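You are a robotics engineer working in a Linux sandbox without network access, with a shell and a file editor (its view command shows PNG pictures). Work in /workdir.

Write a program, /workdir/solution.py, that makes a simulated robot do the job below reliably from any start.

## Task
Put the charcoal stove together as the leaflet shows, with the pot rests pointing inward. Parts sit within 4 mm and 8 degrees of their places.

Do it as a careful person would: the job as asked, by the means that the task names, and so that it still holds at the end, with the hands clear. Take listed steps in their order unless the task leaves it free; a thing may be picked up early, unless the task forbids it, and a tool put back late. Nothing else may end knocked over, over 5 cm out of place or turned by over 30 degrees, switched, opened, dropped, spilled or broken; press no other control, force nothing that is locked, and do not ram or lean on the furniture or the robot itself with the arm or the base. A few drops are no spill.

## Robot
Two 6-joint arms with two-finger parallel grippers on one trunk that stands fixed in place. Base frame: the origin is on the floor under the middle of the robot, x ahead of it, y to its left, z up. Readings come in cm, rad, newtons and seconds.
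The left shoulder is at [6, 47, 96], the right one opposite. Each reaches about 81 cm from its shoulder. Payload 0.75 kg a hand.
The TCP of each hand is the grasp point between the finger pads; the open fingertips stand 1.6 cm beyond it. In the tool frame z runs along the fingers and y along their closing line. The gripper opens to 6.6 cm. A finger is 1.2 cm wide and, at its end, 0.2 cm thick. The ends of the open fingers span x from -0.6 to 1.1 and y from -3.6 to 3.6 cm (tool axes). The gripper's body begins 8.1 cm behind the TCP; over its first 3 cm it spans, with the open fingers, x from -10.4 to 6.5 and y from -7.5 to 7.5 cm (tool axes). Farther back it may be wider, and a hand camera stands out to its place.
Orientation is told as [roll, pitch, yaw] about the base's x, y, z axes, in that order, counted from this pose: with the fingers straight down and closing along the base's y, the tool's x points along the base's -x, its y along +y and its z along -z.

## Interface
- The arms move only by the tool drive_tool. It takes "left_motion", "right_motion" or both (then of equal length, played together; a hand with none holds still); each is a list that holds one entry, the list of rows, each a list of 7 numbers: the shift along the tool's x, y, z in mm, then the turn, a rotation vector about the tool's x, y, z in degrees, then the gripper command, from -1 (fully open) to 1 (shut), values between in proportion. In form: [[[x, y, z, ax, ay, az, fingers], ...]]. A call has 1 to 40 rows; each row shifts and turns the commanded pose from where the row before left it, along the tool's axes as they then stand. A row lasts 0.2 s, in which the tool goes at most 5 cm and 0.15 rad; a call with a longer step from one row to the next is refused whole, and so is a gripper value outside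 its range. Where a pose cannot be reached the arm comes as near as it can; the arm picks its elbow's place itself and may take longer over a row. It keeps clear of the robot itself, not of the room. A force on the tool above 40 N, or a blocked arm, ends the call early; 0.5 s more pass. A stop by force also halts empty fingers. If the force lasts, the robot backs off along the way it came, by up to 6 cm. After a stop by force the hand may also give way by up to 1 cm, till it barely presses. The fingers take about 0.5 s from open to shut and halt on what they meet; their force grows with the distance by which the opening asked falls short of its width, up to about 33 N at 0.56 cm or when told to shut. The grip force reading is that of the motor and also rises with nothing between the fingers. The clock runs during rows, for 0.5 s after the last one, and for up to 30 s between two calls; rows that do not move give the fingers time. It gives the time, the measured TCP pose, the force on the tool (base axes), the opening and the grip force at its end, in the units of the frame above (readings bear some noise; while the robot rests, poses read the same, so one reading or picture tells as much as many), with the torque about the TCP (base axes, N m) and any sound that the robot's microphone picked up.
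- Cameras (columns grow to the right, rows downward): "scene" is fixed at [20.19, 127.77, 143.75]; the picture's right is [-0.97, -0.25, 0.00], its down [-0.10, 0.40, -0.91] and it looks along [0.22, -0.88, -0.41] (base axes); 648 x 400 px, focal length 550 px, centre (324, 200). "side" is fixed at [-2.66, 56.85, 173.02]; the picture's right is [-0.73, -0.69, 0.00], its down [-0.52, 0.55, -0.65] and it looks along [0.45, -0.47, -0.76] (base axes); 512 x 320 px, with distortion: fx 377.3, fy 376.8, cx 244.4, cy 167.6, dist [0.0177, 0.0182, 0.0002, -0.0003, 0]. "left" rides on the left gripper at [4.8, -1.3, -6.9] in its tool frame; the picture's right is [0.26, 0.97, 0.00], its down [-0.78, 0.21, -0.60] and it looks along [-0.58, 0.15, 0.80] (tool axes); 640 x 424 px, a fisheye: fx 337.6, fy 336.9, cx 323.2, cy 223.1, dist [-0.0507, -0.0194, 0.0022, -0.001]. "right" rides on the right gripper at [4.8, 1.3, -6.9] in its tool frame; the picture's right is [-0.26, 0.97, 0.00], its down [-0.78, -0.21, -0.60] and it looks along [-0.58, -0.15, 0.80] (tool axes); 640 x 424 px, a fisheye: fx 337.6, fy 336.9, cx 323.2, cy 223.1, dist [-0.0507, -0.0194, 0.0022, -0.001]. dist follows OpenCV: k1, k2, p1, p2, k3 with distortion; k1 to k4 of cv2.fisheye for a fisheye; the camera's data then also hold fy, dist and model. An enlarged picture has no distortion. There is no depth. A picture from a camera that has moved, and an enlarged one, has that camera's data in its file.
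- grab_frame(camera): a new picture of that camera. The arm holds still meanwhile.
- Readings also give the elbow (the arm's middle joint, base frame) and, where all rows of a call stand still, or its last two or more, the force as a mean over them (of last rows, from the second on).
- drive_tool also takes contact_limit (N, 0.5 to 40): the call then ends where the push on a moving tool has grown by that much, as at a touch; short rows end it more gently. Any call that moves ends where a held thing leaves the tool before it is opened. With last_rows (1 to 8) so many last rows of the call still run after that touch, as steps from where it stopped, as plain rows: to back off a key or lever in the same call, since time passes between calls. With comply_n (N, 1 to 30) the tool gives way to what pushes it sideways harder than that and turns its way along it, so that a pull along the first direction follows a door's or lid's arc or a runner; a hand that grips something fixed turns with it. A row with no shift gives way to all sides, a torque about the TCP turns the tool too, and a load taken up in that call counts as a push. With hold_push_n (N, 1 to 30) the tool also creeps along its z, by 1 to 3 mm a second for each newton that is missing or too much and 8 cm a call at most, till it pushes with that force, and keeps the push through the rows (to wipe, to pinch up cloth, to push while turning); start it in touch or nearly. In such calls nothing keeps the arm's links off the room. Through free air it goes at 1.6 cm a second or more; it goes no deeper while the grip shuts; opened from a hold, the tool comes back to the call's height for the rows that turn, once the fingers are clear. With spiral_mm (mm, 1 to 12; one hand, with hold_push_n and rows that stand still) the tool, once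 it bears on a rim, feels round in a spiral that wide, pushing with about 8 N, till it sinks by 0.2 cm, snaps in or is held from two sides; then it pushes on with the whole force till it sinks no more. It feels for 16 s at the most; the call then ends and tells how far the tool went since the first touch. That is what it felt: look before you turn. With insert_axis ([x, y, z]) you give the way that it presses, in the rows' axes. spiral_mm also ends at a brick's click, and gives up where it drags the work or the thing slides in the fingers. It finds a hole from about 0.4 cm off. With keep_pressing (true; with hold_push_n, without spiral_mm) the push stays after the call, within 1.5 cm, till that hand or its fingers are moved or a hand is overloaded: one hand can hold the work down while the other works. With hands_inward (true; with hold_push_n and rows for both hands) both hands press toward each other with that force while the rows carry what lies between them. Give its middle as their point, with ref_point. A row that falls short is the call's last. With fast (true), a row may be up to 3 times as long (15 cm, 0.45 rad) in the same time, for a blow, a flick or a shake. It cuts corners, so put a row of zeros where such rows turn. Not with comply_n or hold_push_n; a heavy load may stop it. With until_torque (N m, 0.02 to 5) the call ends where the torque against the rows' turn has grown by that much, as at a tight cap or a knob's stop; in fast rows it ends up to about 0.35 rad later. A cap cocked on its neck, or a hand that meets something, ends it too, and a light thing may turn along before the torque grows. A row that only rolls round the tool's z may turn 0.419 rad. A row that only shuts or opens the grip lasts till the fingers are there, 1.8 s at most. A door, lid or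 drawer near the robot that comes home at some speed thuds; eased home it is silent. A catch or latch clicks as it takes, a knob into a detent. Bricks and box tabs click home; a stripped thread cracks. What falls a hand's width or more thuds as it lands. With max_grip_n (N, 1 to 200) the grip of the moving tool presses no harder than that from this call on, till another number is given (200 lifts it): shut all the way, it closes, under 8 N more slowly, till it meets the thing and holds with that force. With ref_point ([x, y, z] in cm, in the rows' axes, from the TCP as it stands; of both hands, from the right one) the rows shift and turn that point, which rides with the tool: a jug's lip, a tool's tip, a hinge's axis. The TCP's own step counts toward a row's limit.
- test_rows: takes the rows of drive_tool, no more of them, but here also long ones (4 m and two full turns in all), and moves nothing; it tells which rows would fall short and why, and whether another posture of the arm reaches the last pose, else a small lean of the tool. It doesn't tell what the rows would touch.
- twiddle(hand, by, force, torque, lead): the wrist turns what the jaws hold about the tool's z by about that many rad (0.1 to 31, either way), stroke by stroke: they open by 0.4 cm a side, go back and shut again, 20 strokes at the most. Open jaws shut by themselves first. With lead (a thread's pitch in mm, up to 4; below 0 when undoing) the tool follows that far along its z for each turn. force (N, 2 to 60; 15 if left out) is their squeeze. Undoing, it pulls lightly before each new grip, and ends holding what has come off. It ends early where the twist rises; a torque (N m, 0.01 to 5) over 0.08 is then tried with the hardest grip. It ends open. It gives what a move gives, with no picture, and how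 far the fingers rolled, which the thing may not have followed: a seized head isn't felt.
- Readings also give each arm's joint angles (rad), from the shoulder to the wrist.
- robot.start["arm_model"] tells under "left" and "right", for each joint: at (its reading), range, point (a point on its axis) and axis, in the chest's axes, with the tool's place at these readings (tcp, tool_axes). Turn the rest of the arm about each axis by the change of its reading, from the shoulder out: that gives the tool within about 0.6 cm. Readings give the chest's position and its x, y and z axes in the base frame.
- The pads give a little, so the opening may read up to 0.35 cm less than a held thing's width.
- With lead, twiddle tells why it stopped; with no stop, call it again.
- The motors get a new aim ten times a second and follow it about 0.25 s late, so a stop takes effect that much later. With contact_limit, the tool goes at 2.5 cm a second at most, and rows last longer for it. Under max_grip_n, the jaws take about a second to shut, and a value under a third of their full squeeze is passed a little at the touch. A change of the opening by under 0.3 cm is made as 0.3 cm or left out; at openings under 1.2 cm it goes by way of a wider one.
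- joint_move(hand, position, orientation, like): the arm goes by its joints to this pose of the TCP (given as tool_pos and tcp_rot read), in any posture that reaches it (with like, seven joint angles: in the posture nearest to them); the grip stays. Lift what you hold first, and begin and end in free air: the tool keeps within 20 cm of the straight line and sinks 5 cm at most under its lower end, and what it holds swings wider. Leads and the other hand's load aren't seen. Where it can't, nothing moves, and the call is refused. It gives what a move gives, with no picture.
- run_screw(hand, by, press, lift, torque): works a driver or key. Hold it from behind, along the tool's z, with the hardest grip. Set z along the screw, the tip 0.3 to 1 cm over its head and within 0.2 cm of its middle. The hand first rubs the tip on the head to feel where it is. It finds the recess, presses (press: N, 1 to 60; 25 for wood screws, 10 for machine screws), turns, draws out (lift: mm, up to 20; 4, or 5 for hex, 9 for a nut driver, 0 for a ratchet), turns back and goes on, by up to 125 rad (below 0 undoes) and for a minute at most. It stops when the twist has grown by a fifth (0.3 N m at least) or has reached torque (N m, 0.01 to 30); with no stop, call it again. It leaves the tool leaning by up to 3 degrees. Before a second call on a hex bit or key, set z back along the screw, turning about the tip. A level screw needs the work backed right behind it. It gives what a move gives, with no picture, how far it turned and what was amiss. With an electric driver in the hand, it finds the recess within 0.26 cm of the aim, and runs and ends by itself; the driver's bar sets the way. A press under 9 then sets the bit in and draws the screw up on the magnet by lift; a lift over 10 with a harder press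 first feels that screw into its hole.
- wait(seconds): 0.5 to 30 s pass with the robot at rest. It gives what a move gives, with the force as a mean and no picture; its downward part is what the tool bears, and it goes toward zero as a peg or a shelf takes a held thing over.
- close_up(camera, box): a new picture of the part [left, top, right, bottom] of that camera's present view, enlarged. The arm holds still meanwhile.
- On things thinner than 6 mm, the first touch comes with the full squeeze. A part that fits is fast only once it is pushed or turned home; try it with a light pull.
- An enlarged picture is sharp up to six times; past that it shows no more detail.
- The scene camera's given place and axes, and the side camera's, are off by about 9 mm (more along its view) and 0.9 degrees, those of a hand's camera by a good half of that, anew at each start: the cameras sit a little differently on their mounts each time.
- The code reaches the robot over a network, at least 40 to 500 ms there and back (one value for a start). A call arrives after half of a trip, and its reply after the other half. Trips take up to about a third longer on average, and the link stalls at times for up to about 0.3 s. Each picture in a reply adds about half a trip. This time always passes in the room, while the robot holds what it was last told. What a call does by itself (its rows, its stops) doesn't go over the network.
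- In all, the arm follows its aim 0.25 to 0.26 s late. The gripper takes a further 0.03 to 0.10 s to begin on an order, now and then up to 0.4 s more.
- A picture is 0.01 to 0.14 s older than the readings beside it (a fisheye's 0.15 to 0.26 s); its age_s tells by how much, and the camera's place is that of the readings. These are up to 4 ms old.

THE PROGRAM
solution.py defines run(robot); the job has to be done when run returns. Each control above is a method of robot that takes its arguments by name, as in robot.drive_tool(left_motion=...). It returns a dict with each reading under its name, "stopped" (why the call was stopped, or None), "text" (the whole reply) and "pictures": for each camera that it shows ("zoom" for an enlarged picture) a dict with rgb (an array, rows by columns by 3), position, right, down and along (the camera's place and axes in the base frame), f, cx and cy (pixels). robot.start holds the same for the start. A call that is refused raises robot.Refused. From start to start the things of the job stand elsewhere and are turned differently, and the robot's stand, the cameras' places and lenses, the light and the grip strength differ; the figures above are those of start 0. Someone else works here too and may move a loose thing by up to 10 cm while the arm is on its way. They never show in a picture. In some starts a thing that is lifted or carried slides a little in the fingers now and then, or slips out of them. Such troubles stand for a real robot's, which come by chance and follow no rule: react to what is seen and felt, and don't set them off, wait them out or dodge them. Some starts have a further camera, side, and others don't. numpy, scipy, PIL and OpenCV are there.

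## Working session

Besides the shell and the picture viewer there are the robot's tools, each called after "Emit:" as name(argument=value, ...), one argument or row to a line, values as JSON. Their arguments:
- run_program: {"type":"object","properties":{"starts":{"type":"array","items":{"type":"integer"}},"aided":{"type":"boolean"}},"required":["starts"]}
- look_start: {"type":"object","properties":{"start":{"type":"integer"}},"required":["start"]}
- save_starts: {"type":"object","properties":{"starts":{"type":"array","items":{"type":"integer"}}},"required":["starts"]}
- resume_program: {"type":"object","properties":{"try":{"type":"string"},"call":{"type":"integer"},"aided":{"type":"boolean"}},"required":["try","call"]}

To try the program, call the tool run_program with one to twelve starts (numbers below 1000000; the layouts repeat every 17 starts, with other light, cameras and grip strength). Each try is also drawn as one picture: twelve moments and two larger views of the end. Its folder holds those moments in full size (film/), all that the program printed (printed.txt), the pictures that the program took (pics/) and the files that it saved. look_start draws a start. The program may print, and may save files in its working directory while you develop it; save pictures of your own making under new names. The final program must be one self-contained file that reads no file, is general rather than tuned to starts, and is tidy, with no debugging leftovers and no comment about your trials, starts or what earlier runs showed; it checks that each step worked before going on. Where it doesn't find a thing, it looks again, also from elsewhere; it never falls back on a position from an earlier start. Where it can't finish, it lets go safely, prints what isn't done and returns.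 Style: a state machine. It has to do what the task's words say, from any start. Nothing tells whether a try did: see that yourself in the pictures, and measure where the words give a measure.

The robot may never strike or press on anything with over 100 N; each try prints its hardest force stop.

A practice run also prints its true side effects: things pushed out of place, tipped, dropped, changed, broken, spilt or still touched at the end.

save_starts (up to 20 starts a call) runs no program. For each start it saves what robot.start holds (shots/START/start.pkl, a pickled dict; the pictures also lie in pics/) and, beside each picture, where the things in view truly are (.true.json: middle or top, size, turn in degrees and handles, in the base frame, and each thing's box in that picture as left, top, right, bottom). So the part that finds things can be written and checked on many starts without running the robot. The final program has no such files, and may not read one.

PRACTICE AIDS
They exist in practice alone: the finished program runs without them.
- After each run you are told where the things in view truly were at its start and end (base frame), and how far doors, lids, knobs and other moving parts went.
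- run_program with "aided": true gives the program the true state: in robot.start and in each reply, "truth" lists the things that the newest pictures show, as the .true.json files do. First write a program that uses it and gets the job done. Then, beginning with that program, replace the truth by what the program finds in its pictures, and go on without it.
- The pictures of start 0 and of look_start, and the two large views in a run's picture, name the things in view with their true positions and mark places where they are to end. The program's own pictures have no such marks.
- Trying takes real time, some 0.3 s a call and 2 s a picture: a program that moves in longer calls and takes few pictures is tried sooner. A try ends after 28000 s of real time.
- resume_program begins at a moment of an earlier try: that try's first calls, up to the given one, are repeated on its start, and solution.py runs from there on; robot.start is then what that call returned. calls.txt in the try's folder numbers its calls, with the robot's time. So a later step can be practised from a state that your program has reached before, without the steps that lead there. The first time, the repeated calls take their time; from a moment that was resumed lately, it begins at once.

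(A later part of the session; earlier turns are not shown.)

```bash
cd /workdir; cat src/60_world.py src/20_shapes.py
```

```text
# ---------------------------------------------------------------- where things are

PINCH = shift(0.35, 0, 1)  # where the pads press, in the tool's frame


class Belief:
    """One Kalman filter over the errors of all frames."""

    def __init__(self):
        self.frames, self.covariance = [], np.zeros((0, 0))

    def add(self, frame, spread):
        self.frames.append(frame)
        self.covariance = np.pad(self.covariance, (0, 6))
        self.covariance[-6:, -6:] = spread
        return slice(len(self.covariance) - 6, len(self.covariance))

    def correct(self, frame, viewpoint, seen, noise):
        """Takes in that one frame was seen to have this pose in another."""
        made = np.zeros(len(self.covariance))
        for _ in range(3):
            expected, slope = frame.seen_from(viewpoint)
            shared = self.covariance @ slope.T
            gain = shared @ inv(slope @ shared + noise)
            changes = gain @ (to_step(inv(expected) @ seen) + slope @ made) - made
            made += changes
            for one, change in zip(self.frames, changes.reshape(-1, 6)):
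                one.nudge(change)
        self.covariance -= gain @ shared.T
        self.covariance = (self.covariance + self.covariance.T) / 2


class Frame:
    """An uncertain pose within a parent frame."""

    def __init__(self, belief, parent, local, spread):
        self.belief, self.parent, self.local = belief, parent, local
        self.slots = belief.add(self, spread)

    @property
    def pose(self):
        return self.parent.pose @ self.local if self.parent else self.local

    def slope(self):
        """How the filter's errors move this frame, in its own axes."""
        slope = np.zeros((6, len(self.belief.covariance)))
        slope[:, self.slots] = np.eye(6)
        return slope + adjoint(inv(self.local)) @ self.parent.slope() if self.parent else slope

    def nudge(self, step):
        self.local = self.local @ to_pose(step)

    def seen_from(self, frame):
        T = inv(frame.pose) @ self.pose
        return T, self.slope() - adjoint(inv(T)) @ frame.slope()

    def loosen(self, spread):
        self.belief.covariance[self.slots, self.slots] += spread

    def fade(self, kept, spread):
        self.belief.covariance[self.slots] *= kept
        self.belief.covariance[:, self.slots] *= kept
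        self.loosen((1 - kept ** 2) * spread)

    def put(self, parent, local, spread):
        self.parent, self.local = parent, local
        self.fade(0, spread)

    def hand_to(self, parent):
        local, slope = self.seen_from(parent)
        change = np.eye(len(self.belief.covariance))
        change[self.slots] = slope
        self.belief.covariance = change @ self.belief.covariance @ change.T
        self.parent, self.local = parent, local


class Wrist(Frame):
    """The tool as the joints' readings give it, each with an offset that is learnt."""

    def __init__(self, belief, arm):
        super().__init__(belief, None, None, np.diag([0.02, 0.02, 0.02, 0.05, 0.05, 0.06]) ** 2)
        self.arm, self.offsets = arm, np.zeros(6)

    @property
    def pose(self):
        return self.arm.tool(self.arm.q + self.offsets)

    def slope(self):
        return adjoint(pose(self.pose[:3, :3].T)) @ self.arm.jacobian(self.arm.q + self.offsets) @ super().slope()

    def nudge(self, step):
        self.offsets = self.offsets + step


class Hand(Frame):
    """The tool where it truly is, with its camera."""
    SLACK = doubt(0.12, 0.3)

    def __init__(self, belief, arm):
        super().__init__(belief, Wrist(belief, arm), np.eye(4), self.SLACK)
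        self.arm, self.name = arm, arm.name
        self.camera = Frame(belief, self, np.eye(4), doubt(0.45, 0.5))
        self.wood, self.calibrated = None, False

    def catch_up(self):
        kept = np.exp(-0.01 - self.arm.travel / 0.8)
        self.local, self.arm.travel = to_pose(kept * to_step(self.local)), 0.0
        self.fade(kept, self.SLACK)

    def joints(self, T):
        return self.arm.joints(T @ inv(self.local)) - self.parent.offsets

    def tool(self, q):
        return self.arm.tool(q + self.parent.offsets) @ self.local


class Thing(Frame):
    """It is lost until it has been found; seat tells which of its kind's seats it has been seen in."""

    def __init__(self, kind, parent):
        super().__init__(parent.belief, parent, shift(50), np.zeros((6, 6)))
        self.kind, self.seat, self.fittings, self.setbacks = kind, None, 0, 0
        self.lost, self.doubtful, self.strayed = True, False, False

    @property
    def middle(self):
        return apply(self.pose, self.kind.middle)

    def leeway(self):
        """How it may have slid, in the fingers or where it lies."""
        if isinstance(self.parent, Hand):
            return carried(inv(self.local) @ PINCH, doubt(0.35, 0.08, 0.35, 2.5, 10, 2.5))
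        if self.parent.parent:
            return upright_doubt(self.kind, self.pose, 0.3, 4)
        return upright_doubt(self.kind, self.pose, 0.8, 0.8, 0.02, 0.2, 0.2, 6)


def upright_doubt(kind, T, *sizes):
    """A covariance about a thing's middle, in the room's axes, told in the thing's own frame."""
    return carried(pose(T[:3, :3].T, kind.middle), doubt(*sizes))


ALLOWED, NEAR = 0.4, 1.0  # how far off its seat a part counts as fitted, and as taking that seat up
SURE = 0.58  # the merit from which a find counts
DECK_EDGE = (17.8, 83.5)  # x and z of the front edge of the deck that the arms stand on


class World:
    """Keeps track of the hands and the things by looking."""
    MATCH_NOISE = doubt(0.015, 0.3)
    SEARCHED = np.mgrid[19:82:1.5, -66:75:1.5, 0:1].reshape(3, -1).T

    def __init__(self, robot, arms):
        self.robot, self.belief = robot, Belief()
        self.hands = [Hand(self.belief, arm) for arm in arms]
        self.bench = Frame(self.belief, None, shift(z=75), doubt(0, 0, 1.5, 0, 0, 0))
        self.things = [Thing(kind, self.bench) for kind in LAID_OUT]
        self.fence, self.off_bench, self.on_bench = np.array([[1.0, 0, -62]]), None, None

    def all(self, kind):
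        return [thing for thing in self.things if thing.kind is kind]

    @property
    def body(self):
        return self.things[0]

    def known(self, *but):
        return [thing for thing in self.things
                if not thing.lost and thing not in but and not (thing.parent is self.body and self.body.lost)]

    def other(self, hand):
        return self.hands[hand is self.hands[0]]

    def loose(self, kind):
        return [thing for thing in self.all(kind) if thing.seat is None]

    def free_seats(self, kind):
        return sorted(set(range(len(kind.seats))) - {thing.seat for thing in self.all(kind)})

    def doubt_fitted(self, kinds):
        """Asks for a new look at the parts of these kinds in the body, and gives them."""
        parts = [thing for thing in self.known() if thing.parent is self.body and thing.kind in kinds]
        for part in parts:
            part.loosen(part.kind.play / 4)
            part.doubtful = True
        return parts

    def niches(self, thing):
        """The poses in the body and in a stand that a thing may have slid into."""
        kind = thing.kind
        poses = [self.body.pose @ seat @ T for seat in kind.seats for T in (shift(), kind.way[-1])]
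        poses += [stand.pose @ T for rack in RACKS if rack.part is kind for stand in self.all(rack.stand)
                  for T in rack.places]
        return [T for T in poses if all(norm(apply(T, kind.middle) - other.middle) > 1 for other in self.known(thing))]

    def locked(self, thing):
        """Whether a part in the body is kept there by a later one."""
        return any(other.seat is not None for other in self.all(LOCKED_BY.get(thing.kind)))

    def held(self, hand):
        return next((thing for thing in self.known() if thing.parent is hand), None)

    def chart(self, views):
        """Notes where the bench is bare, and draws a fence round that, the robot and the things."""
        spots, votes, benches = apply(self.bench.pose, self.SEARCHED), 0, []
        for hand, q, view in views:
            back = inv(hand.tool(q) @ hand.camera.local)
            benches.append((view, back @ self.bench.pose))
            shown = view.shows(apply(back, spots), apply(back @ hand.camera.pose, self.screens(hand)))
            votes += shown * np.where(view.read(view.colours, view.project(apply(back, spots))) == WOOD, 1, -1)
        things = np.concatenate([apply(thing.pose, thing.kind.points) for thing in self.known()])[:, :2]
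        off = (votes <= 0) & (KDTree(things).query(spots[:, :2])[0] > 2.5)
        for outward, ends in ((-X, (-50 * Y, 50 * Y)), (Y, (32 * X, 75 * X)), (-Y, (32 * X, 75 * X))):
            least = max(thing.middle @ outward for thing in self.known()) + 3
            off |= self.SEARCHED @ outward > bench_edge(benches, np.linspace(*ends, 100), outward, least)
        self.off_bench = self.SEARCHED[off]
        handy = self.SEARCHED[(abs(self.SEARCHED - (46, 3, 0)) < (16, 58, 1)).all(1)]
        self.on_bench = handy[KDTree(self.off_bench).query(handy)[0] > 6]
        shoulders = [hand.arm.shoulder[:2] for hand in self.hands]
        self.fence = ConvexHull(np.r_[things, self.on_bench[:, :2], shoulders]).equations

    def headroom(self, points):
        """How clear points are of the bench, the robot's trunk and whatever may stand beyond the fence."""
        beyond = (points[..., :2] @ self.fence[:, :2].T + self.fence[:, 2]).max(-1)
        floor = self.bench.local[2, 3] + np.clip(1.5 * (beyond - 3), 0, 26)
        posts = [np.maximum(norm(offset[..., :2], axis=-1), offset[..., 2]) - 8
                 for offset in (points - hand.arm.shoulder for hand in self.hands)]
        return np.min([points[..., 2] - floor, (points[..., ::2] - DECK_EDGE).max(-1), *posts], axis=0)

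    def picture(self, hand):
        return self.robot.grab_frame(camera=hand.name)["pictures"][hand.name]

    def calibrate(self, hand):
        """Finds how the camera sits by the open fingers, and the colour of the bench below."""
        view = View(self.picture(hand))
        guess = inv(view.pose) @ hand.arm.read_pose
        match = best_match(view, fingers_shape(FULLY_OPEN), guess, carried(inv(guess), doubt(0.5, 0.5)),
                           np.zeros((0, 3, 3)), 6)
        hand.camera.put(hand, inv(match.pose), carried(match.pose, doubt(0.02, 0.4)))
        view.cover(apply(match.pose, fingers_shape(FULLY_OPEN).triangles), 4)
        ahead = self.SEARCHED[(abs(self.SEARCHED - (48, 0, 0)) < (14, 55, 1)).all(1)]
        hand.wood = view.commonest_chroma(apply(inv(view.pose) @ self.bench.pose, ahead))
        hand.calibrated = match.score > 0.7

    def view(self, hand):
        hand.catch_up()
        view = View(self.picture(hand), hand.wood)
        view.cover(apply(inv(hand.camera.local), fingers_shape(round(hand.arm.opening, 1)).triangles), 4)
        return view

    def screens(self, hand, *but):
        back = inv(hand.camera.pose)
        return np.concatenate([np.zeros((0, 3, 3))] + [apply(back @ thing.pose, thing.kind.shape.triangles)
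                                                       for thing in self.known(*but)])

    def look(self, hand, things):
        """Takes a picture; tells of each thing whether it was seen where it should be, or None if out of sight."""
        view = self.view(hand)
        return [self.measure(hand, view, thing) for thing in things]

    def measure(self, hand, view, thing):
        guess, slope = thing.seen_from(hand.camera)
        screens = self.screens(hand, thing)
        trace = Trace(view, thing.kind.shape, guess, screens, 300)
        if trace.length < 120:
            return None
        spread = slope @ self.belief.covariance @ slope.T + carried(shift(*trace.points.mean(0)), self.MATCH_NOISE)
        match = best_match(view, thing.kind.shape, guess, spread, screens)
        if match.worth < 0.65 or match.surprise > 15:
            moved = best_match(view, thing.kind.shape, guess, spread + thing.leeway(), screens, 5)
            if moved.worth_beside(match) > max(match.worth + (0.13 if thing.parent is hand else 0.07), 0.5):
                thing.loosen(thing.leeway())
                match = moved
        if match.worth < 0.45 or (match.worth < 0.62 and thing.parent is not hand
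                                  and colour_share(view, thing.kind, match.pose, screens, 0) < 0.5):
            return False if trace.length > max(300, 35 * thing.kind.radius) else None
        self.take_in(hand, thing, match)
        return True

    def find_swung(self, hand, view, thing):
        """Looks for a held thing that has swung far round in the fingers."""
        swings = PINCH @ turn("y", np.arange(-135, 136, 15)) @ inv(PINCH)
        match = max((best_match(view, thing.kind.shape, guess, thing.leeway(), self.screens(hand, thing), 2)
                     for guess in inv(hand.camera.local) @ swings @ thing.local),
                    key=lambda match: match.worth * (match.length > 300))
        found = match.worth > 0.65 and match.length > 300
        if found:
            thing.put(hand, hand.camera.local @ match.pose, thing.leeway())
            self.take_in(hand, thing, match)
        return found

    def take_in(self, hand, thing, match):
        about_middle = functools.partial(carried, shift(*match.middle))
        spread = inv(match.information + inv(about_middle(doubt(3, 20))))
        self.belief.correct(thing, hand.camera, match.pose @ to_pose(spread @ match.gradient),
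                            2 * spread + about_middle(self.MATCH_NOISE))

    def unexplained(self, hand, view, kind, screens, alike):
        """The pixels of a thing's colour that the known things alike don't account for, and those that tell nothing.

        Patches much too wide for the thing count as the room behind the bench.
        """
        eye = inv(self.bench.pose) @ hand.camera.pose
        falls = -view.rays(np.indices(view.size).T) @ eye[2, :3]
        girth = np.median(kind.high - kind.low) * view.focal[0] * np.maximum(falls, 0.05) / eye[2, 3]
        known = view.shadow(screens, 1)
        patches = ndimage.label(ndimage.binary_opening((view.colours == WOOD) | known, iterations=2) & ~view.covered)[0]
        bare = (np.bincount(patches.ravel())[patches] > 1500) & (patches > 0)
        blind = view.covered | view.shadow(alike, 1) | (clearance(clearance(bare) > girth) < girth)
        return (view.colours == kind.colour) & ~blind, blind

    def guesses(self, hand, view, kind, screens, spots):
        """Poses on the bench at which the thing would lie on its colour, with little of that colour around it."""
        mask, blind = self.unexplained(hand, view, kind, screens, screens)
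        near = clearance(mask)
        inside, around = np.where(blind, 0.45, np.exp(-near / 6)), np.where(blind, 0.3, mask)
        bench = inv(hand.camera.pose) @ self.bench.pose
        middles = apply(bench, spots + kind.middle * Z)
        pixels, size = view.project(middles), view.focal[0] * kind.radius / norm(middles, axis=1)
        spots = spots[(view.read(near, pixels) < 0.4 * size) & ~view.read(view.covered, pixels)]
        origins, found = apply(bench, spots)[:, None], []
        for lie in turn("z", np.arange(0, 360 // len(kind.twins), 15)) @ kind.lies[0]:
            T = pose(bench[:3, :3]) @ lie
            points, normals = origins + apply(T, kind.skin[::3]), kind.skin_normals[::3] @ T[:3, :3].T
            centres = points.mean(1, keepdims=True)
            outward = np.cross(unit(centres), np.cross(points - centres + normals, unit(centres)))
            weights = dot(outward, outward)
            fit = (view.read(inside, view.project(points)).mean(1) - 0.8 / weights.sum(1)
                   * dot(weights, view.read(around, view.project(points + 2 * unit(outward)))))
            for _ in range(min(3, len(fit))):
                best = spots[fit.argmax()]
                found.append((fit.max(), shift(*best) @ lie))
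                fit[norm(spots - best, axis=1) < kind.radius] = -1
        found.sort(key=lambda guess: -guess[0])
        return [T for fit, T in found[:14] if fit > max(0.35, found[0][0] - 0.25)]

    def find(self, hand, view, thing, spots):
        """Looks for an upright thing at spots on the bench; gives the merit, the match and its pose there."""
        bench, slope = self.bench.seen_from(hand.camera)
        kind, screens, eye = thing.kind, self.screens(hand, thing), inv(bench)[:3, 3]

        def tried(local):
            guess = bench @ local
            spread = (upright_doubt(kind, local, 10, 10, 0.05, 0.3, 0.3, 8)
                      + carried(inv(local), slope @ self.belief.covariance @ slope.T))
            sideways = view.flow(guess, kind.middle[None])[1][0] * norm(apply(guess, kind.middle)) / view.focal[0]
            spread = inv(inv(spread) + sideways.T @ sideways / 1.3 ** 2)
            for start in likely_poses(view, kind.shape, guess, spread, screens, 1):
                match = Match(view, kind.shape, start, guess, 2 * spread, screens)
                if match.length > 150:
                    shown = view.shows(apply(match.pose, kind.skin), screens).mean()
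                    yield (merit(view, kind, match, screens) * min(1, 0.4 + shown), match,
                           laid_flat(kind, inv(bench) @ match.pose, local, eye))

        found = [one for local in self.guesses(hand, view, kind, screens, spots) for one in tried(local)]
        if found:
            best = max(found, key=first)[2]
            found += [one for other in kind.lookalikes for one in tried(best @ other)]
        return max(found, key=first, default=(0.0, None, None))

    def settle(self, hand, thing, match, local):
        """Takes in that a thing was found on the bench."""
        thing.put(self.bench, local, upright_doubt(thing.kind, local, 20, 20, 0.03, 0.2, 0.2, 45))
        thing.lost = False
        self.take_in(hand, thing, match)

    def regain(self, thing, T):
        """Takes in that a lost part was found at a pose."""
        points = apply(inv(self.body.pose) @ T, thing.kind.points)
        parent = self.body if norm(points.mean(0)[:2]) < 14 and points[:, 2].min() > 1.7 else self.bench
        thing.put(parent, inv(parent.pose) @ T, upright_doubt(thing.kind, T, 0.3, 0.3, 0.2, 2, 2, 3))
        thing.lost, thing.strayed = False, True

    def unpack(self, rack):
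        """From here on a stand and the parts in it are things of their own."""
        kind, rack.kind = rack.kind, rack.kind.stand
        for place in kind.places:
            part = Thing(kind.part, rack)
            part.put(rack, place, upright_doubt(kind.part, place, 0.15, 3))
            part.lost = False
            self.things.append(part)


def bench_edge(views, line, outward, least):
    """How far outward of a line the bench ends: at the first long straight edge that the views agree on."""
    distances, total, seen = least + np.arange(0, 45, 0.5), 0, 0
    lines = line + np.linspace(-3, 3, 9)[:, None, None] * np.linspace(-outward, outward, len(line))
    for view, bench in views:
        pixels = view.project(apply(bench, lines + distances[:, None, None, None] * outward))
        tone, shown = np.log(view.read(view.tone, pixels)), ~view.read(view.covered, pixels)
        contrast, shown = norm(tone[2:] - tone[:-2], axis=-1), shown[2:] & shown[:-2]
        strength = shown * contrast ** 2 / (contrast ** 2 + 0.12 ** 2)
        total += ndimage.maximum_filter1d(strength.sum(2).max(1), 3)
        seen += shown.sum(2).max(1)
    score = total / (seen + 50)
    return distances[1 + np.argmax(score > 0.82 * score.max())]


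def colour_share(view, kind, T, screens, reach):
    """How much of a thing at a pose before the camera lies within some pixels of its colour."""
    points = apply(T, kind.skin)
    seen = view.shows(points, np.r_[apply(T, kind.shape.triangles), screens])
    right = (view.read(view.colour_gaps[kind.colour], view.project(points[seen])) <= reach).sum()
    return min(1.0, (right + 2) / (0.8 * seen.sum() + 2))


def merit(view, kind, match, screens):
    """A match's score, lessened where the thing would lie on the wrong colour."""
    return match.score * colour_share(view, kind, match.pose, screens, 2.5) - 0.003 * match.surprise


def laid_flat(kind, T, like, eye):
    """The pose nearest to T, as seen from the eye, in which the thing lies on the bench as it does in another."""
    level = turn("z", yaw_of(T @ inv(like))) @ like
    here, seen = apply(level, kind.middle), apply(T, kind.middle)
    return shift(*(eye + (seen - eye) * (here[2] - eye[2]) / (seen[2] - eye[2]) - here)) @ level


def nearest_seat(thing):
    """The seat that a thing in the body is nearest to, and the thing's pose in it."""
    kind = thing.kind
    return min(((seat, T @ twin) for seat, T in enumerate(kind.seats) for twin in kind.twins),
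               key=lambda seat: norm(apply(seat[1] - thing.local, kind.points)))


def sits_at(thing, T, within=None):
    """Whether a thing is within some cm of a pose, or else within its kind's margin; a cm counts as 20 degrees."""
    offset = max(norm(apply(thing.local - T, thing.kind.middle)), angle_between(T, thing.local) / 20)
    return offset < (within or thing.kind.margin)


def seat_of(thing, within=None):
    """The seat that a thing sits well in, if any."""
    if thing.lost or getattr(thing.parent, "kind", None) is not BODY:
        return None
    seat, T = nearest_seat(thing)
    return seat if sits_at(thing, T, within) else None


def in_bay(lining):
    return seat_of(lining, NEAR) is not None and tilt_of(lining.local) < 3


def in_mouth(pan):
    """Whether the pan, given in the body's frame, lies far enough in the mouth to be slid on."""
    return (abs((pan.local - PAN.seats[0])[:3, 3]) < (7, 1, 1)).all() and angle_between(pan.local, PAN.seats[0]) < 12


# ---------------------------------------------------------------- the stove's parts (cm)

def body_shape():
    """The origin is on the bench under the axis; the mouth faces -x."""
    shell = lathe([(10.21, 1.8), (10.21, 2.2), (10.17, 2.2), (8.05, 8.69), (10.06, 14.28), (10.32, 14.5),
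                   (10.32, 14.61), (10.25, 14.72), (10.1, 14.79), (10.0, 14.45), (7.79, 8.61), (5.97, 8.61),
                   (6.07, 8.05), (5.02, 8.05), (5.02, 1.8)]).smoothed(lambda x, y, z: z > 14)
    pieces = [shell.without_edges(lambda x, y, z: (z < 7) & ((np.hypot(x, y) < 6) | (x < 0) & (abs(y) < 5))),
              box((-12.27, -8), 4.42, (5.88, 6.17), 0.04), box((-13.1, -8), 5.18, (1.8, 2.2), 0.04),
              box(6, 6, (1.8, 2.1)).without_edges()]
    cheek = [box((-12.27, -8), (4.15, 4.42), (2.2, 5.88)).without_edges(),
             box((-13.1, -12.8), (4.2, 5.18), (2.2, 6.17), 0.06),
             box((-12.8, -12.27), (4.92, 5.18), (2.2, 6.17), 0.06),
             box((-12.27, -12.01), (4.2, 5.18), (2.2, 6.17), 0.06)]
    leg = np.array([(2.93, 9.23, 12.35), (2.93, 12.53, 11.48), (2.52, 13.21, 11.35), (1.94, 13.58, 11.28)])
    side = union(*cheek, bent_rod(np.r_[leg, leg[::-1] * (-1, 1, 1)], 0.29))
    socket = loft([[(11.26 + x * half, y * half, z) for x, y in ((-1, -1), (1, -1), (1, 1), (-1, 1))]
                   for half, z in ((0.83, 11.33), (0.83, 14.68), (0.74, 14.68), (0.54, 14.29))])
    rib = loft([[(6.86, y, 8.61), (8.67, y, 13.69), (9.88, y, 14.62), (7.74, y, 8.61)] for y in (-0.19, 0.19)])
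    third = union(socket, rib, spindle([(0.7, 0), (0.7, 1.8)], 12).at(shift(8.07)))
    return union(*pieces, side, side.mirrored(), *(third.at(turn("z", a)) for a in (0, 120, 240)))


def pan_shapes():
    """The tray and its knob, which faces -x."""
    def outline(inset, z):
        half = [(-6.18 + inset, 3.85 - inset), (5.86 - 0.4 * inset, 3.85 - inset), (6.8 - inset, 3.27 - 0.4 * inset)]
        return [(x, -y, z) for x, y in half] + [(x, y, z) for x, y in half[::-1]]
    floor = loft([outline(0, 0), outline(0, 0.25)]).without_edges(lambda x, y, z: z > 0)
    walls = loft([outline(0, 0.25), outline(0, 2.38), outline(0.27, 2.38), outline(0.27, 0.29)])
    knob = spindle([(0.8, -10.4), (1.1, -10.1), (1.1, -8.2), (0.89, -8.0), (0.4, -8.0), (0.4, -6.18)])
    return union(floor, walls), knob.at(shift(z=1.27) @ turn("y", 90))


def shutter_shapes():
    """The plate, across x, and its knob."""
    outline = [(0.6, 2.2), (0.6, 0.3), (0.9, 0), (4.39, 0), (4.7, 0.47), (4.7, 2.2)]
    leg = loft([[(x, y, z) for y, z in outline] for x in (-0.15, 0.15)]).without_edges(lambda x, y, z: z > 2)
    plate = box(0.15, 4.7, (2.2, 5.61), 0.03).without_edges(lambda x, y, z: z < 3)
    notch = box(0.15, 0.6, (2.15, 5), 0.03).without_edges(lambda x, y, z: z > 3)
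    return union(plate, notch, leg, leg.mirrored()), box(0.69, 1.08, (5.64, 7.4), 0.17)


def grate_shape():
    """The bars and the lug run along y."""
    bars = [box((x - 0.37, x + 0.37), np.sqrt(5.3 ** 2 - x * x), (0, 0.65), 0.06)
            .without_edges(lambda x, y, z: abs(y) > 1) for x in 1.72 * np.arange(-2, 3)]
    ring = lathe([(5.0, 0), (5.8, 0), (5.8, 0.65), (5.0, 0.65)], steps=32)
    return union(ring, box(0.49, 1.6, (0.65, 2.46), 0.11), *bars)


def lining_shape():
    """The origin is on the cone's axis; the lining lies about +x."""
    return lathe([(5.68, 0), (7.58, 0), (10.25, 7.39), (10.05, 7.6), (8.63, 7.59)], 113.5, 16)


def rest_shape():
    """The origin is the peg's tip; the arm points along -x."""
    return union(box(0.49, 0.49, (0, 5.04), 0.09).without_edges(lambda x, y, z: z > 5),
                 box((-5.6, 0.49), 0.6, (5.04, 6.4), 0.1).without_edges(lambda x, y, z: (x > 0) & (z < 5.1)))


def shutter_stand_shape():
    return union(box(2.2, 6, (0, 1.15), 0.05), box((0.22, 1.19), 4, (1.15, 2.95), 0.05),
                 box((-1.19, -0.22), 4, (1.15, 2.95), 0.05))


def rest_stand_shape():
    return union(box(2.4, 10, (0, 1.15), 0.05), box(1.4, 8, (1.15, 4.05), 0.05))


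@functools.cache
def fingers_shape(opening):
    """Both fingers in the tool's frame."""
    blade = loft([[(x0, y0, z), (x1, y0, z), (x1, y1, z), (x0, y1, z)] for x0, x1, y0, y1, z in FINGER_SECTIONS])
    finger = blade.without_edges(lambda x, y, z: z < -3.5).at(shift(y=opening / 2))
    return union(finger, finger.mirrored())


FINGER_SECTIONS = [(-0.14, 0.85, 0, 0.13, 1.6), (-1.09, 1.38, 0.26, 1.35, -1.1), (-2.04, 1.91, 0.51, 2.52, -3.8),
                   (-2.4, 2.75, 0.5, 2.52, -4.8), (-2.5, 2.88, 0.5, 2.52, -5.3), (-2.5, 2.7, 0.5, 2.52, -5.9),
                   (-2.5, 2.0, 0.5, 2.52, -8.1)]


@functools.cache
def hand_balls(opening):
    """Balls that fill out the hand: the middle of each in the tool's frame, and its radius."""
    sections, balls = np.array(FINGER_SECTIONS[::-1]), []
    for z in (1.5, 0.9, 0.1, -0.9, -2.1, -3.6, -5.2, -7):
        x0, x1, y0, y1 = (np.interp(z, sections[:, 4], sections[:, k]) for k in range(4))
        r = (y1 - y0) / 2
        balls += [(x, side * (opening / 2 + y0 + r), z, 1.2 * r) for x in (x0 + r, x1 - r) for side in (1, -1)]
    rail = [(x, y, -9.7, 2.1) for x in (-1.4, 1.4) for y in (-6, -3, 0, 3, 6)]
    cameras = [(x, y, z, r) for x, z, r in ((4.9, -8.4, 2.0), (-5, -12, 2.6), (-8.2, -12.2, 2.8)) for y in (-1.3, 1.3)]
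    return np.array(balls + rail + cameras + [(0, 0, -14, 4), (0, 0, -20, 4.5)])
```

```bash
cd /workdir; cat src/30_vision.py; cat dev/r_pitch.py dev/wrap.py; ls runs | tail -30
```

```text
# ---------------------------------------------------------------- pictures

WOOD, GREY, RED = range(3)
DIRECTIONS = 8
CHANCE = 0.3  # the score of edges that are laid anywhere


def clearance(mask):
    """How far each pixel is from the mask."""
    return cv2.distanceTransform((~mask).astype(np.uint8), cv2.DIST_L2, 5).clip(0, 1000)


def layer_of(normals):
    """The layer of an edge map that holds edges with these normals."""
    return np.rint(np.arctan2(normals[..., 1], normals[..., 0]) * DIRECTIONS / np.pi).astype(int) % DIRECTIONS


def bell(offsets, widths):
    return np.exp(-0.5 * (offsets / widths[:, None]) ** 2)


class View:
    """A fisheye picture of a hand's camera."""

    def __init__(self, picture, wood=None):
        self.rgb = picture["rgb"]
        self.size = np.array(self.rgb.shape[1::-1])
        self.focal = np.array([picture["f"], picture["fy"]])
        self.centre = np.array([picture["cx"], picture["cy"]]) - 0.5
        self.lens = np.r_[picture["dist"][::-1], 1]
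        axes = np.c_[picture["right"], picture["down"], picture["along"]]
        self.pose = pose(Rotation.from_matrix(axes).as_matrix(), picture["position"])
        self.tone = cv2.GaussianBlur(self.rgb.astype(np.float32) + 20, (0, 0), 0.7)
        rows, columns = np.indices(self.rgb.shape[:2])
        self.covered = np.hypot(columns - self.centre[0], rows - self.centre[1]) > 0.94 * self.focal[0]
        self.covered[:3] = self.covered[-3:] = self.covered[:, :3] = self.covered[:, -3:] = True
        smooth = cv2.GaussianBlur(np.log(self.rgb.astype(np.float32) + 6), (0, 0), 1.2)
        self.chroma = smooth[..., ::2] - smooth[..., 1:2]
        self.wood = wood

    def commonest_chroma(self, points):
        pixels = self.project(points)
        sample = self.read(self.chroma, pixels[~self.read(self.covered, pixels)])
        alike = norm(sample[:, None] - sample, axis=2) < 0.06
        warm = sample @ (1, -1) >= np.percentile(sample @ (1, -1), 55)
        return np.median(sample[alike[np.argmax(alike.sum(1) * warm)]], axis=0)

    def colours(self):
        red, blue = (self.chroma - self.wood).transpose(2, 0, 1)
        return np.select([red > 0.19, blue - red > 0.24], [RED, GREY], WOOD)

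    def colour_gaps(self):
        return [clearance(self.colours == colour) for colour in (WOOD, GREY, RED)]

    def dark_wood(self):
        wood, light = (self.colours == WOOD) & ~self.covered, self.tone.mean(2)
        total, area = (ndimage.uniform_filter(image * wood, 81) for image in (light, 1.0))
        return wood & (light * area < 0.75 * total)

    def edge_maps(self):
        """How near an edge of each direction is, at half size: a coarse map and a fine one."""
        tone = cv2.GaussianBlur(np.log(self.tone), (0, 0), 0.9)
        gx, gy = cv2.Sobel(tone, -1, 1, 0) / 8, cv2.Sobel(tone, -1, 0, 1) / 8
        power, angle = cv2.cartToPolar(dot(gx, gx) - dot(gy, gy), 2 * dot(gx, gy))
        strength = power / (power + 0.05 ** 2)
        layers = []
        for k in range(DIRECTIONS):
            off = abs((angle * (DIRECTIONS / 2 / np.pi) - k + DIRECTIONS / 2) % DIRECTIONS - DIRECTIONS / 2)
            layers.append(cv2.resize(strength * np.clip(1.5 - off, 0, 1), None, fx=0.5, fy=0.5,
                                     interpolation=cv2.INTER_AREA))
        coarse = np.array([cv2.GaussianBlur(cv2.dilate(a, np.ones((5, 5))), (0, 0), 2) for a in layers])
        fine = np.array([cv2.GaussianBlur(a, (0, 0), 1) for a in layers])
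        return coarse - coarse.mean(0) / 2, fine - fine.mean(0) / 2

    def project(self, points):
        radius = np.maximum(np.hypot(points[..., :1], points[..., 1:2]), 1e-9)
        angle = np.minimum(np.arctan2(radius, points[..., 2:]), 1.4)
        return points[..., :2] * (angle * np.polyval(self.lens, angle ** 2) / radius) * self.focal + self.centre

    def rays(self, pixels):
        flat = (pixels - self.centre) / self.focal
        angles = np.linspace(0, 1.4, 200)
        angle = np.interp(norm(flat, axis=-1, keepdims=True), angles * np.polyval(self.lens, angles ** 2), angles)
        return np.concatenate([unit(flat) * np.sin(angle), np.cos(angle)], axis=-1)

    def read(self, image, pixels):
        spot = np.clip(np.rint(pixels).astype(int), 0, self.size - 1)
        return image[spot[..., 1], spot[..., 0]]

    def shadow(self, triangles, margin):
        """The pixels that these triangles cover."""
        triangles = triangles[(np.linalg.det(triangles) < 0) & (unit(triangles)[..., 2].max(1, initial=0) > 0.3)]
        steps = np.linspace(0, 1, 8, endpoint=False)[:, None]
        loops = triangles[:, :, None] * (1 - steps) + np.roll(triangles, -1, 1)[:, :, None] * steps
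        mask = np.zeros(self.covered.shape, np.uint8)
        for loop in np.rint(self.project(loops.reshape(-1, 24, 3))).astype(np.int32):
            cv2.fillPoly(mask, [loop], 1)
        return cv2.dilate(mask, np.ones((2 * margin + 1,) * 2, np.uint8)) > 0

    def cover(self, triangles, margin):
        self.covered |= self.shadow(triangles, margin)

    def shows(self, points, screens):
        seen = ~self.read(self.covered, self.project(points))
        seen[seen] = ~hidden(points[seen], screens)
        return seen

    def flow(self, T, points):
        """The pixels of a thing's points, and how they move with a small step of the thing."""
        seen = apply(T, points)
        pixels = self.project(seen)
        slope = np.stack([(self.project(seen + 1e-4 * T[:3, i]) - pixels) / 1e-4 for i in range(3)], axis=-1)
        return pixels, np.concatenate([slope, np.cross(points[:, None], slope)], axis=-1)


class Trace:
    """The points on a shape's edges that a view shows when the shape has the pose T before the camera."""

    def __init__(self, view, shape, T, screens, count):
        eye = inv(T)[:3, 3]
        a, b, n1, n2 = shape.edges.transpose(1, 0, 2)
        facing = dot(n1, eye - a) > 0
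        outline = facing != (dot(n2, eye - a) > 0)
        length = norm(view.project(apply(T, a)) - view.project(apply(T, b)), axis=1)
        ends = np.cumsum(length * (outline | shape.sharp & facing))
        self.spacing = max(3.0, ends[-1] / count)
        marks = np.arange(self.spacing / 2, ends[-1], self.spacing)
        i = np.searchsorted(ends, marks)
        share = (ends[i] - marks) / length[i]
        seen = view.shows(apply(T, b[i] + (a - b)[i] * share[:, None]), np.r_[apply(T, shape.triangles), screens])
        i = i[seen]
        self.view, self.points = view, shape.on_edges(i, share[seen], outline[i], eye)
        self.length = len(i) * self.spacing
        self.pixels, self.flow = view.flow(T, self.points)
        self.normals = unit(dot(self.flow[..., :3], (b - a)[i, None]))[:, ::-1] * (1, -1)
        self.layers = layer_of(self.normals)
        self.across = dot(self.flow.transpose(0, 2, 1), self.normals[:, None])
        self.weights = np.where(outline[i], 1.0, 0.5)
        self.vagueness = (0.012 + 0.4 * shape.rounding[i] * ~outline[i]) * norm(self.across[:, :3], axis=1)

    def support(self, steps, edge_map):
        """How well the points lie on edges after each of these steps."""
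        moved = (steps.astype(np.float32) @ self.flow.reshape(-1, 6).T.astype(np.float32)).reshape(len(steps), -1, 2)
        spot = ((moved + self.pixels.astype(np.float32) + 0.5) / 2).astype(np.int32)
        found = edge_map[self.layers, spot[..., 1].clip(0, edge_map.shape[1] - 1),
                         spot[..., 0].clip(0, edge_map.shape[2] - 1)]
        return found @ self.weights / self.weights.sum()

    def crossings(self, reach):
        """The offsets and strengths of the picture's edges across each point."""
        offsets = np.arange(-reach - 1, reach + 1.01, 0.5)
        lines = self.pixels[:, None] + self.normals[:, None] * offsets[:, None]
        tangents = self.normals[:, None, ::-1] * (-1, 1)
        profile = np.mean([cv2.remap(self.view.tone, (lines + k * tangents).astype(np.float32), None,
                                     cv2.INTER_CUBIC, borderMode=cv2.BORDER_REPLICATE) for k in range(-2, 3)], 0)
        change = profile[:, 2:] - profile[:, :-2]
        slope, contrast = norm(change, axis=2), norm(change / np.maximum(profile[:, 1:-1], 20), axis=2)[:, 1:-1]
        before, here, after = slope[:, :-2], slope[:, 1:-1], slope[:, 2:]
        exact = offsets[2:-2] + np.clip((before - after) / np.minimum(before - 2 * here + after, -1e-9), -1, 1) / 4
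        strength = (here > before) * (here >= after) * (contrast > 0.02) * contrast ** 2 / (contrast ** 2 + 0.045 ** 2)
        best = np.argsort(-strength, axis=1)[:, :5]
        return np.take_along_axis(exact, best, 1), np.take_along_axis(strength, best, 1)


class Match:
    """A shape's pose before the camera, drawn onto the picture's edges from a pose near it."""

    def __init__(self, view, shape, start, guess, spread, screens, reaches=(7, 4, 3)):
        self.pose, self.score, self.length, self.surprise = start, 0.0, 0.0, 0.0
        belief = inv(spread)
        for reach in reaches:
            trace = Trace(view, shape, self.pose, screens, 900 if reach == reaches[-1] else 400)
            if len(trace.points) < 8:
                return
            offsets, strengths = trace.crossings(reach)
            J, step, back = trace.across, np.zeros(6), to_step(inv(self.pose) @ guess)
            for width in np.hypot(np.geomspace(reach / 2, max(reach / 5, 0.75), 6)[:, None], trace.vagueness):
                pull = strengths * bell(offsets - (J @ step)[:, None], width)
                total = pull.sum(1)
                weight = min(1.0, trace.spacing / 20) / (total + 0.25) / width ** 2
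                information = J.T @ (J * (weight * total)[:, None])
                gradient = J.T @ (weight * (pull * offsets).sum(1))
                step = np.linalg.solve(information + belief, gradient + belief @ back)
            self.pose = self.pose @ to_pose(step)
        agreement = (strengths * bell(offsets - (J @ step)[:, None], np.hypot(1.25, trace.vagueness))).max(1)
        self.score = agreement @ trace.weights / trace.weights.sum()
        self.length, self.middle = trace.length, trace.points.mean(0)
        self.information, self.gradient = information, gradient - information @ step
        self.surprise = (step - back) @ belief @ (step - back)

    @property
    def worth(self):
        return self.score - 0.003 * self.surprise

    def worth_beside(self, other):
        """The worth, with the edges that show in another match and not in this one counted as met by chance."""
        return min(self.worth, CHANCE + (self.worth - CHANCE) * (self.length + 1) / (0.95 * other.length + 1))


def likely_poses(view, shape, guess, spread, screens, count):
    """Scatters poses about a guess, breeds those that lie best on edges, and gives the best distinct ones."""
    trace = Trace(view, shape, guess, screens, 300)
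    if len(trace.points) < 8:
        return []
    random = np.random.default_rng(0)
    metric = trace.across.T @ trace.across / len(trace.points)
    doubt = np.sqrt(np.trace(metric @ spread))
    if doubt < 1.5:
        return []
    belief = inv(2 * spread)
    coarse, fine = view.edge_maps
    steps = random.normal(size=(int(np.clip(15 * doubt ** 2, 300, 5000)), 6)) @ np.linalg.cholesky(2 * spread).T
    for edge_map, scatter in ((coarse, 3.0), (coarse, 1.5), (fine, 0.7), (fine, None)):
        worth = trace.support(steps, edge_map) - 0.004 * dot(steps @ belief, steps)
        ranked, parents = steps[np.argsort(-worth)[:400]], []
        while len(ranked) and len(parents) < (16 if scatter else count):
            parents.append(ranked[0])
            apart = ranked - ranked[0]
            ranked = ranked[dot(apart @ metric, apart) > 9]
        steps = np.array(parents)
        if scatter:
            noise = random.normal(size=(len(steps), 40, 6)) @ np.linalg.cholesky(inv(belief + metric / scatter ** 2)).T
            steps = np.r_[steps, (steps[:, None] + noise).reshape(-1, 6)]
    return [guess @ to_pose(step) for step in steps]


def best_match(view, shape, guess, spread, screens, count=3):
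    matches = [Match(view, shape, start, guess, spread, screens)
               for start in [guess] + likely_poses(view, shape, guess, spread, screens, count)]
    return max(matches, key=lambda match: match.worth_beside(matches[0]))
"""r_pitch.py run n... : score of the held rest against its pitch"""
from lib import *
R=records(sys.argv[1])
for n in map(int,sys.argv[2:]):
    rec=R[n];v=view_of(rec);h,op,cam,T,things=rec.get('after',rec['before'])
    i=min((i for i,t in enumerate(things) if t[0]=='pot rest'),key=lambda i:norm(apply(things[i][2],(0,0,6))))
    sc=np.concatenate([NONE]+[apply(T,kind_of(k,r).shape.triangles) for j,(k,r,T) in enumerate(things) if j!=i]);G=things[i][2];out=[]
    for p in range(-12,13,3):
        g=G@shift(-1,0,6)@turn('y',p)@shift(1,0,-6)
        m=Match(v,REST.shape,g,g,carried(shift(-1,0,6),doubt(.3,.1,.5,1,.2,1)),sc);out.append('%d:%.2f/%d'%(p,m.score,m.length))
    print(n,'cam',inv(G)[:3,3].round(1),*out)


# ================= dev wrapper
import os, time, pickle, threading, traceback
cv2.setNumThreads(1)
np.set_printoptions(precision=2, suppress=True, linewidth=200)
class Spy:
    def __init__(s, r, n=0): s.r, s.start, s.Refused, s.n, s.t, s.truth, s.last = r, r.start, r.Refused, n, 0, [], {}
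    def __getattr__(s, name):
        def call(**k):
            rep = getattr(s.r, name)(**k); s.n += 1; s.t = rep.get('time', s.t)
            if name == 'grab_frame': s.truth = rep.pop('truth', []); s.pic = rep['pictures'][k['camera']]
            else: s.last = rep
            if rep['stopped'] or 'as far as' in rep['text']:
                a = k.get('hand') or ('left' if 'left_motion' in k else 'right')
                LOG('!!', name, a, rep.get(a + '_tool_pos'), rep.get(a + '_joint angles'), rep['stopped'], [v for key, v in rep.items() if 'as far' in key])
            for key in rep:
                if 'sound' in key or 'heard' in key: LOG('!! sound', rep[key])
            return rep
        return call
_log = open('log.txt', 'w'); _rec = open('views.pkl', 'wb'); _mov = open('moves.pkl', 'wb'); _t0 = time.time()
def LOG(*a): print('%d %.0fs' % (SPY.n, SPY.t), *a, file=_log, flush=True)
def _st(T): s = to_step(T); return '[%.2f %.2f %.2f|%.1f %.1f %.1f]' % (*s[:3], *np.degrees(s[3:]))
def _mid(th, T): return _st(shift(*-th.kind.middle) @ T @ shift(*th.kind.middle))
def _patch(c, n):
    def deco(f):
        old = getattr(c, n); setattr(c, n, functools.wraps(old)(lambda *a, **k: f(old, *a, **k)))
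    return deco
_merits = []; _best = best_match
def best_match(*a): m = _best(*a); _merits.append(m.worth); return m
_off = off_course
def off_course(*a): r = _off(*a); LOG('   off beside %.2f short %.2f' % r); return r
def _snap(W, h, tag): pickle.dump((SPY.n, tag, h.name, h.arm.opening, h.camera.local, h.pose, [(x.kind.name, isinstance(x.kind, Rack), x.seen_from(h.camera)[0]) for x in W.known()]), _rec); _rec.flush()
@_patch(World, 'view')
def _(old, W, h):
    v = old(W, h); pickle.dump((SPY.n, 'pic', {**SPY.pic, 'rgb': cv2.imencode('.jpg', v.rgb, [cv2.IMWRITE_JPEG_QUALITY, 96, cv2.IMWRITE_JPEG_SAMPLING_FACTOR, cv2.IMWRITE_JPEG_SAMPLING_FACTOR_444])[1]}, h.wood, SPY.truth), _rec); _snap(W, h, 'before'); return v
@_patch(World, 'measure')
def _(old, W, h, v, x, *a):
    _merits.clear(); A = x.seen_from(h.camera)[0]; r = old(W, h, v, x, *a); _snap(W, h, 'after')
    if r is not None or x.kind is BODY or x.parent is h: LOG('   see', h.name[0], x.kind.name, r, np.array(_merits), _mid(x, inv(A) @ x.seen_from(h.camera)[0]), 'grip' + _st(shift(-.35, 0, -1) @ x.local @ JOB.plan.grasp @ shift(.35, 0, 1)) if x.parent is h else '')
    return r
@_patch(World, 'find')
def _(old, W, h, v, x, *a):
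    r = old(W, h, v, x, *a)
    if r[0] > .4: LOG('   find', h.name[0], x.kind.name, '%.2f' % r[0], apply(r[2], x.kind.middle), round(yaw_of(r[2])), round(tilt_of(r[2])))
    return r
@_patch(Hunt, 'finds')
def _(old, H):
    r = old(H); LOG('HUNT', H.kind.name, H.point.round(), H.reach, *['%.1f%s@%s/%.0f' % (w, M.round(2), apply(T, H.kind.middle).round(1), tilt_of(T)) for w, M, T in r[:2]]); return r
@_patch(World, 'calibrate')
def _(old, W, h): _merits.clear(); old(W, h); LOG('CALIB', h.name, h.calibrated, np.array(_merits))
@_patch(World, 'settle')
def _(old, W, h, *a): old(W, h, *a); _snap(W, h, 'after')
@_patch(Rig, 'move')
def _(old, R, routes, *a, **k):
    pre = {arm: (arm.q.copy(), arm.lag.copy()) for arm in routes}; old(R, routes, *a, **k)
    for arm, q in routes.items(): pickle.dump((SPY.n, arm.name, *pre[arm], np.atleast_2d(q)[-1], arm.joints(arm.command), arm.q, arm.heading, arm.load, a, SPY.last[arm.name + '_ft_force'], SPY.last[arm.name + '_ft_torque']), _mov); _mov.flush()
    for arm, q in routes.items(): LOG('  move', arm.name[0], arm.read_pose[:3, 3].round(1), 'err', (arm.read_pose - arm.tool(np.atleast_2d(q)[-1]))[:3, 3], 'F', np.round(SPY.last[arm.name + '_ft_force']))
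@_patch(Rig, 'set_fingers')
def _(old, R, o, *a): old(R, o, *a); LOG('  fingers', [(a.name[0], round(float(v), 2), a.opening, SPY.last[a.name + '_gripper_force']) for a, v in o.items()])
def _state(old, J):
    W = J.world; p = J.plan
    J.rig.robot = W.robot = J.mishaps = None
    class P(pickle.Pickler):
        def persistent_id(s, o):
            if isinstance(o, Kind): return 'LAID_OUT[%d]' % LAID_OUT.index(o) if isinstance(o, Rack) else [n for n, k in globals().items() if k is o][0]
            if isinstance(o, type) and globals().get(o.__name__) is o: return o.__name__
            if isinstance(o, Exception): return 'None'
    with open('state_%d.pkl' % SPY.n, 'ab') as f: P(f).dump((old.__name__, J.__dict__))
    J.rig.robot = W.robot = SPY; J.mishaps = Trouble, SPY.Refused
    LOG('STATE', old.__name__, '(%.0f real %.0f cpu)' % (time.time() - _t0, time.process_time()), *((p.thing.kind.name, p.hand.name, 'to', 'body' if p.base is W.body else 'BENCH', apply(p.way[-1], p.thing.kind.middle).round(), 'cost %.1f' % p.cost, 'at', p.thing.middle.round(1), 'tilt %.0f' % (180 - tilt_of(p.thing.pose @ p.grasp)), p.grasp[:3, 3].round(1)) if old.__name__ == 'pick' else ()))
    if STOP and eval(STOP, globals(), dict(state=old.__name__, J=J, W=W, p=p)): return None
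    dd = [x for x in W.things if x.doubtful or old.__name__ == 'review']
    try: r = old(J)
    except J.mishaps as e: LOG('TROUBLE', e); raise
    if old.__name__ in ('check', 'review'):
        for x in dd:
            if x.parent is W.body: LOG(old.__name__.upper(), x.kind.name, x.seat, _mid(x, inv(nearest_seat(x)[1]) @ x.local))
    if old.__name__ in ('survey', 'move_body'): LOG('WORLD %.2f' % W.bench.pose[2, 3], *['%s(%.1f %.1f %.0f)' % (x.kind.name[:5], *x.middle[:2], yaw_of(x.pose)) for x in W.known()])
    return r
for _n in 'survey choose shove pick put slide_pan centre_lining check move_body review recover'.split(): _patch(Job, _n)(_state)
def run(robot):
    global SPY, JOB
    dog = threading.Timer(LIMIT, lambda: (print('WATCHDOG', flush=True), os._exit(3))); dog.daemon = True; dog.start()
    SPY = Spy(robot, RESUME[1] if RESUME else 0); JOB = Job(SPY)
    if RESUME:
        class U(pickle.Unpickler):
            def persistent_load(s, i): return eval(i)
        name, d = U(open('/workdir/runs/%s/state_%d.pkl' % RESUME, 'rb')).load()
        JOB.__dict__.update(d); JOB.rig.robot = JOB.world.robot = SPY; JOB.mishaps = Trouble, SPY.Refused; Job.survey = getattr(Job, name)
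    try: JOB.run()
    except Exception: traceback.print_exc(-4); LOG('CRASH', traceback.format_exc())
    LOG('END (%.0f real %.0f cpu)' % (time.time() - _t0, time.process_time())); dog.cancel()
034_start56
034_start57
034_start58
034_start59
035_start19
035_start33
035_start42
035_start53
036_start19
036_start33
036_start42
036_start53
037_start19
037_start33
037_start42
037_start53
038_start60
038_start61
038_start62
038_start63
038_start64
038_start65
038_start66
038_start67
038_start68
038_start69
038_start70
038_start71
039_start60
039_start67
```

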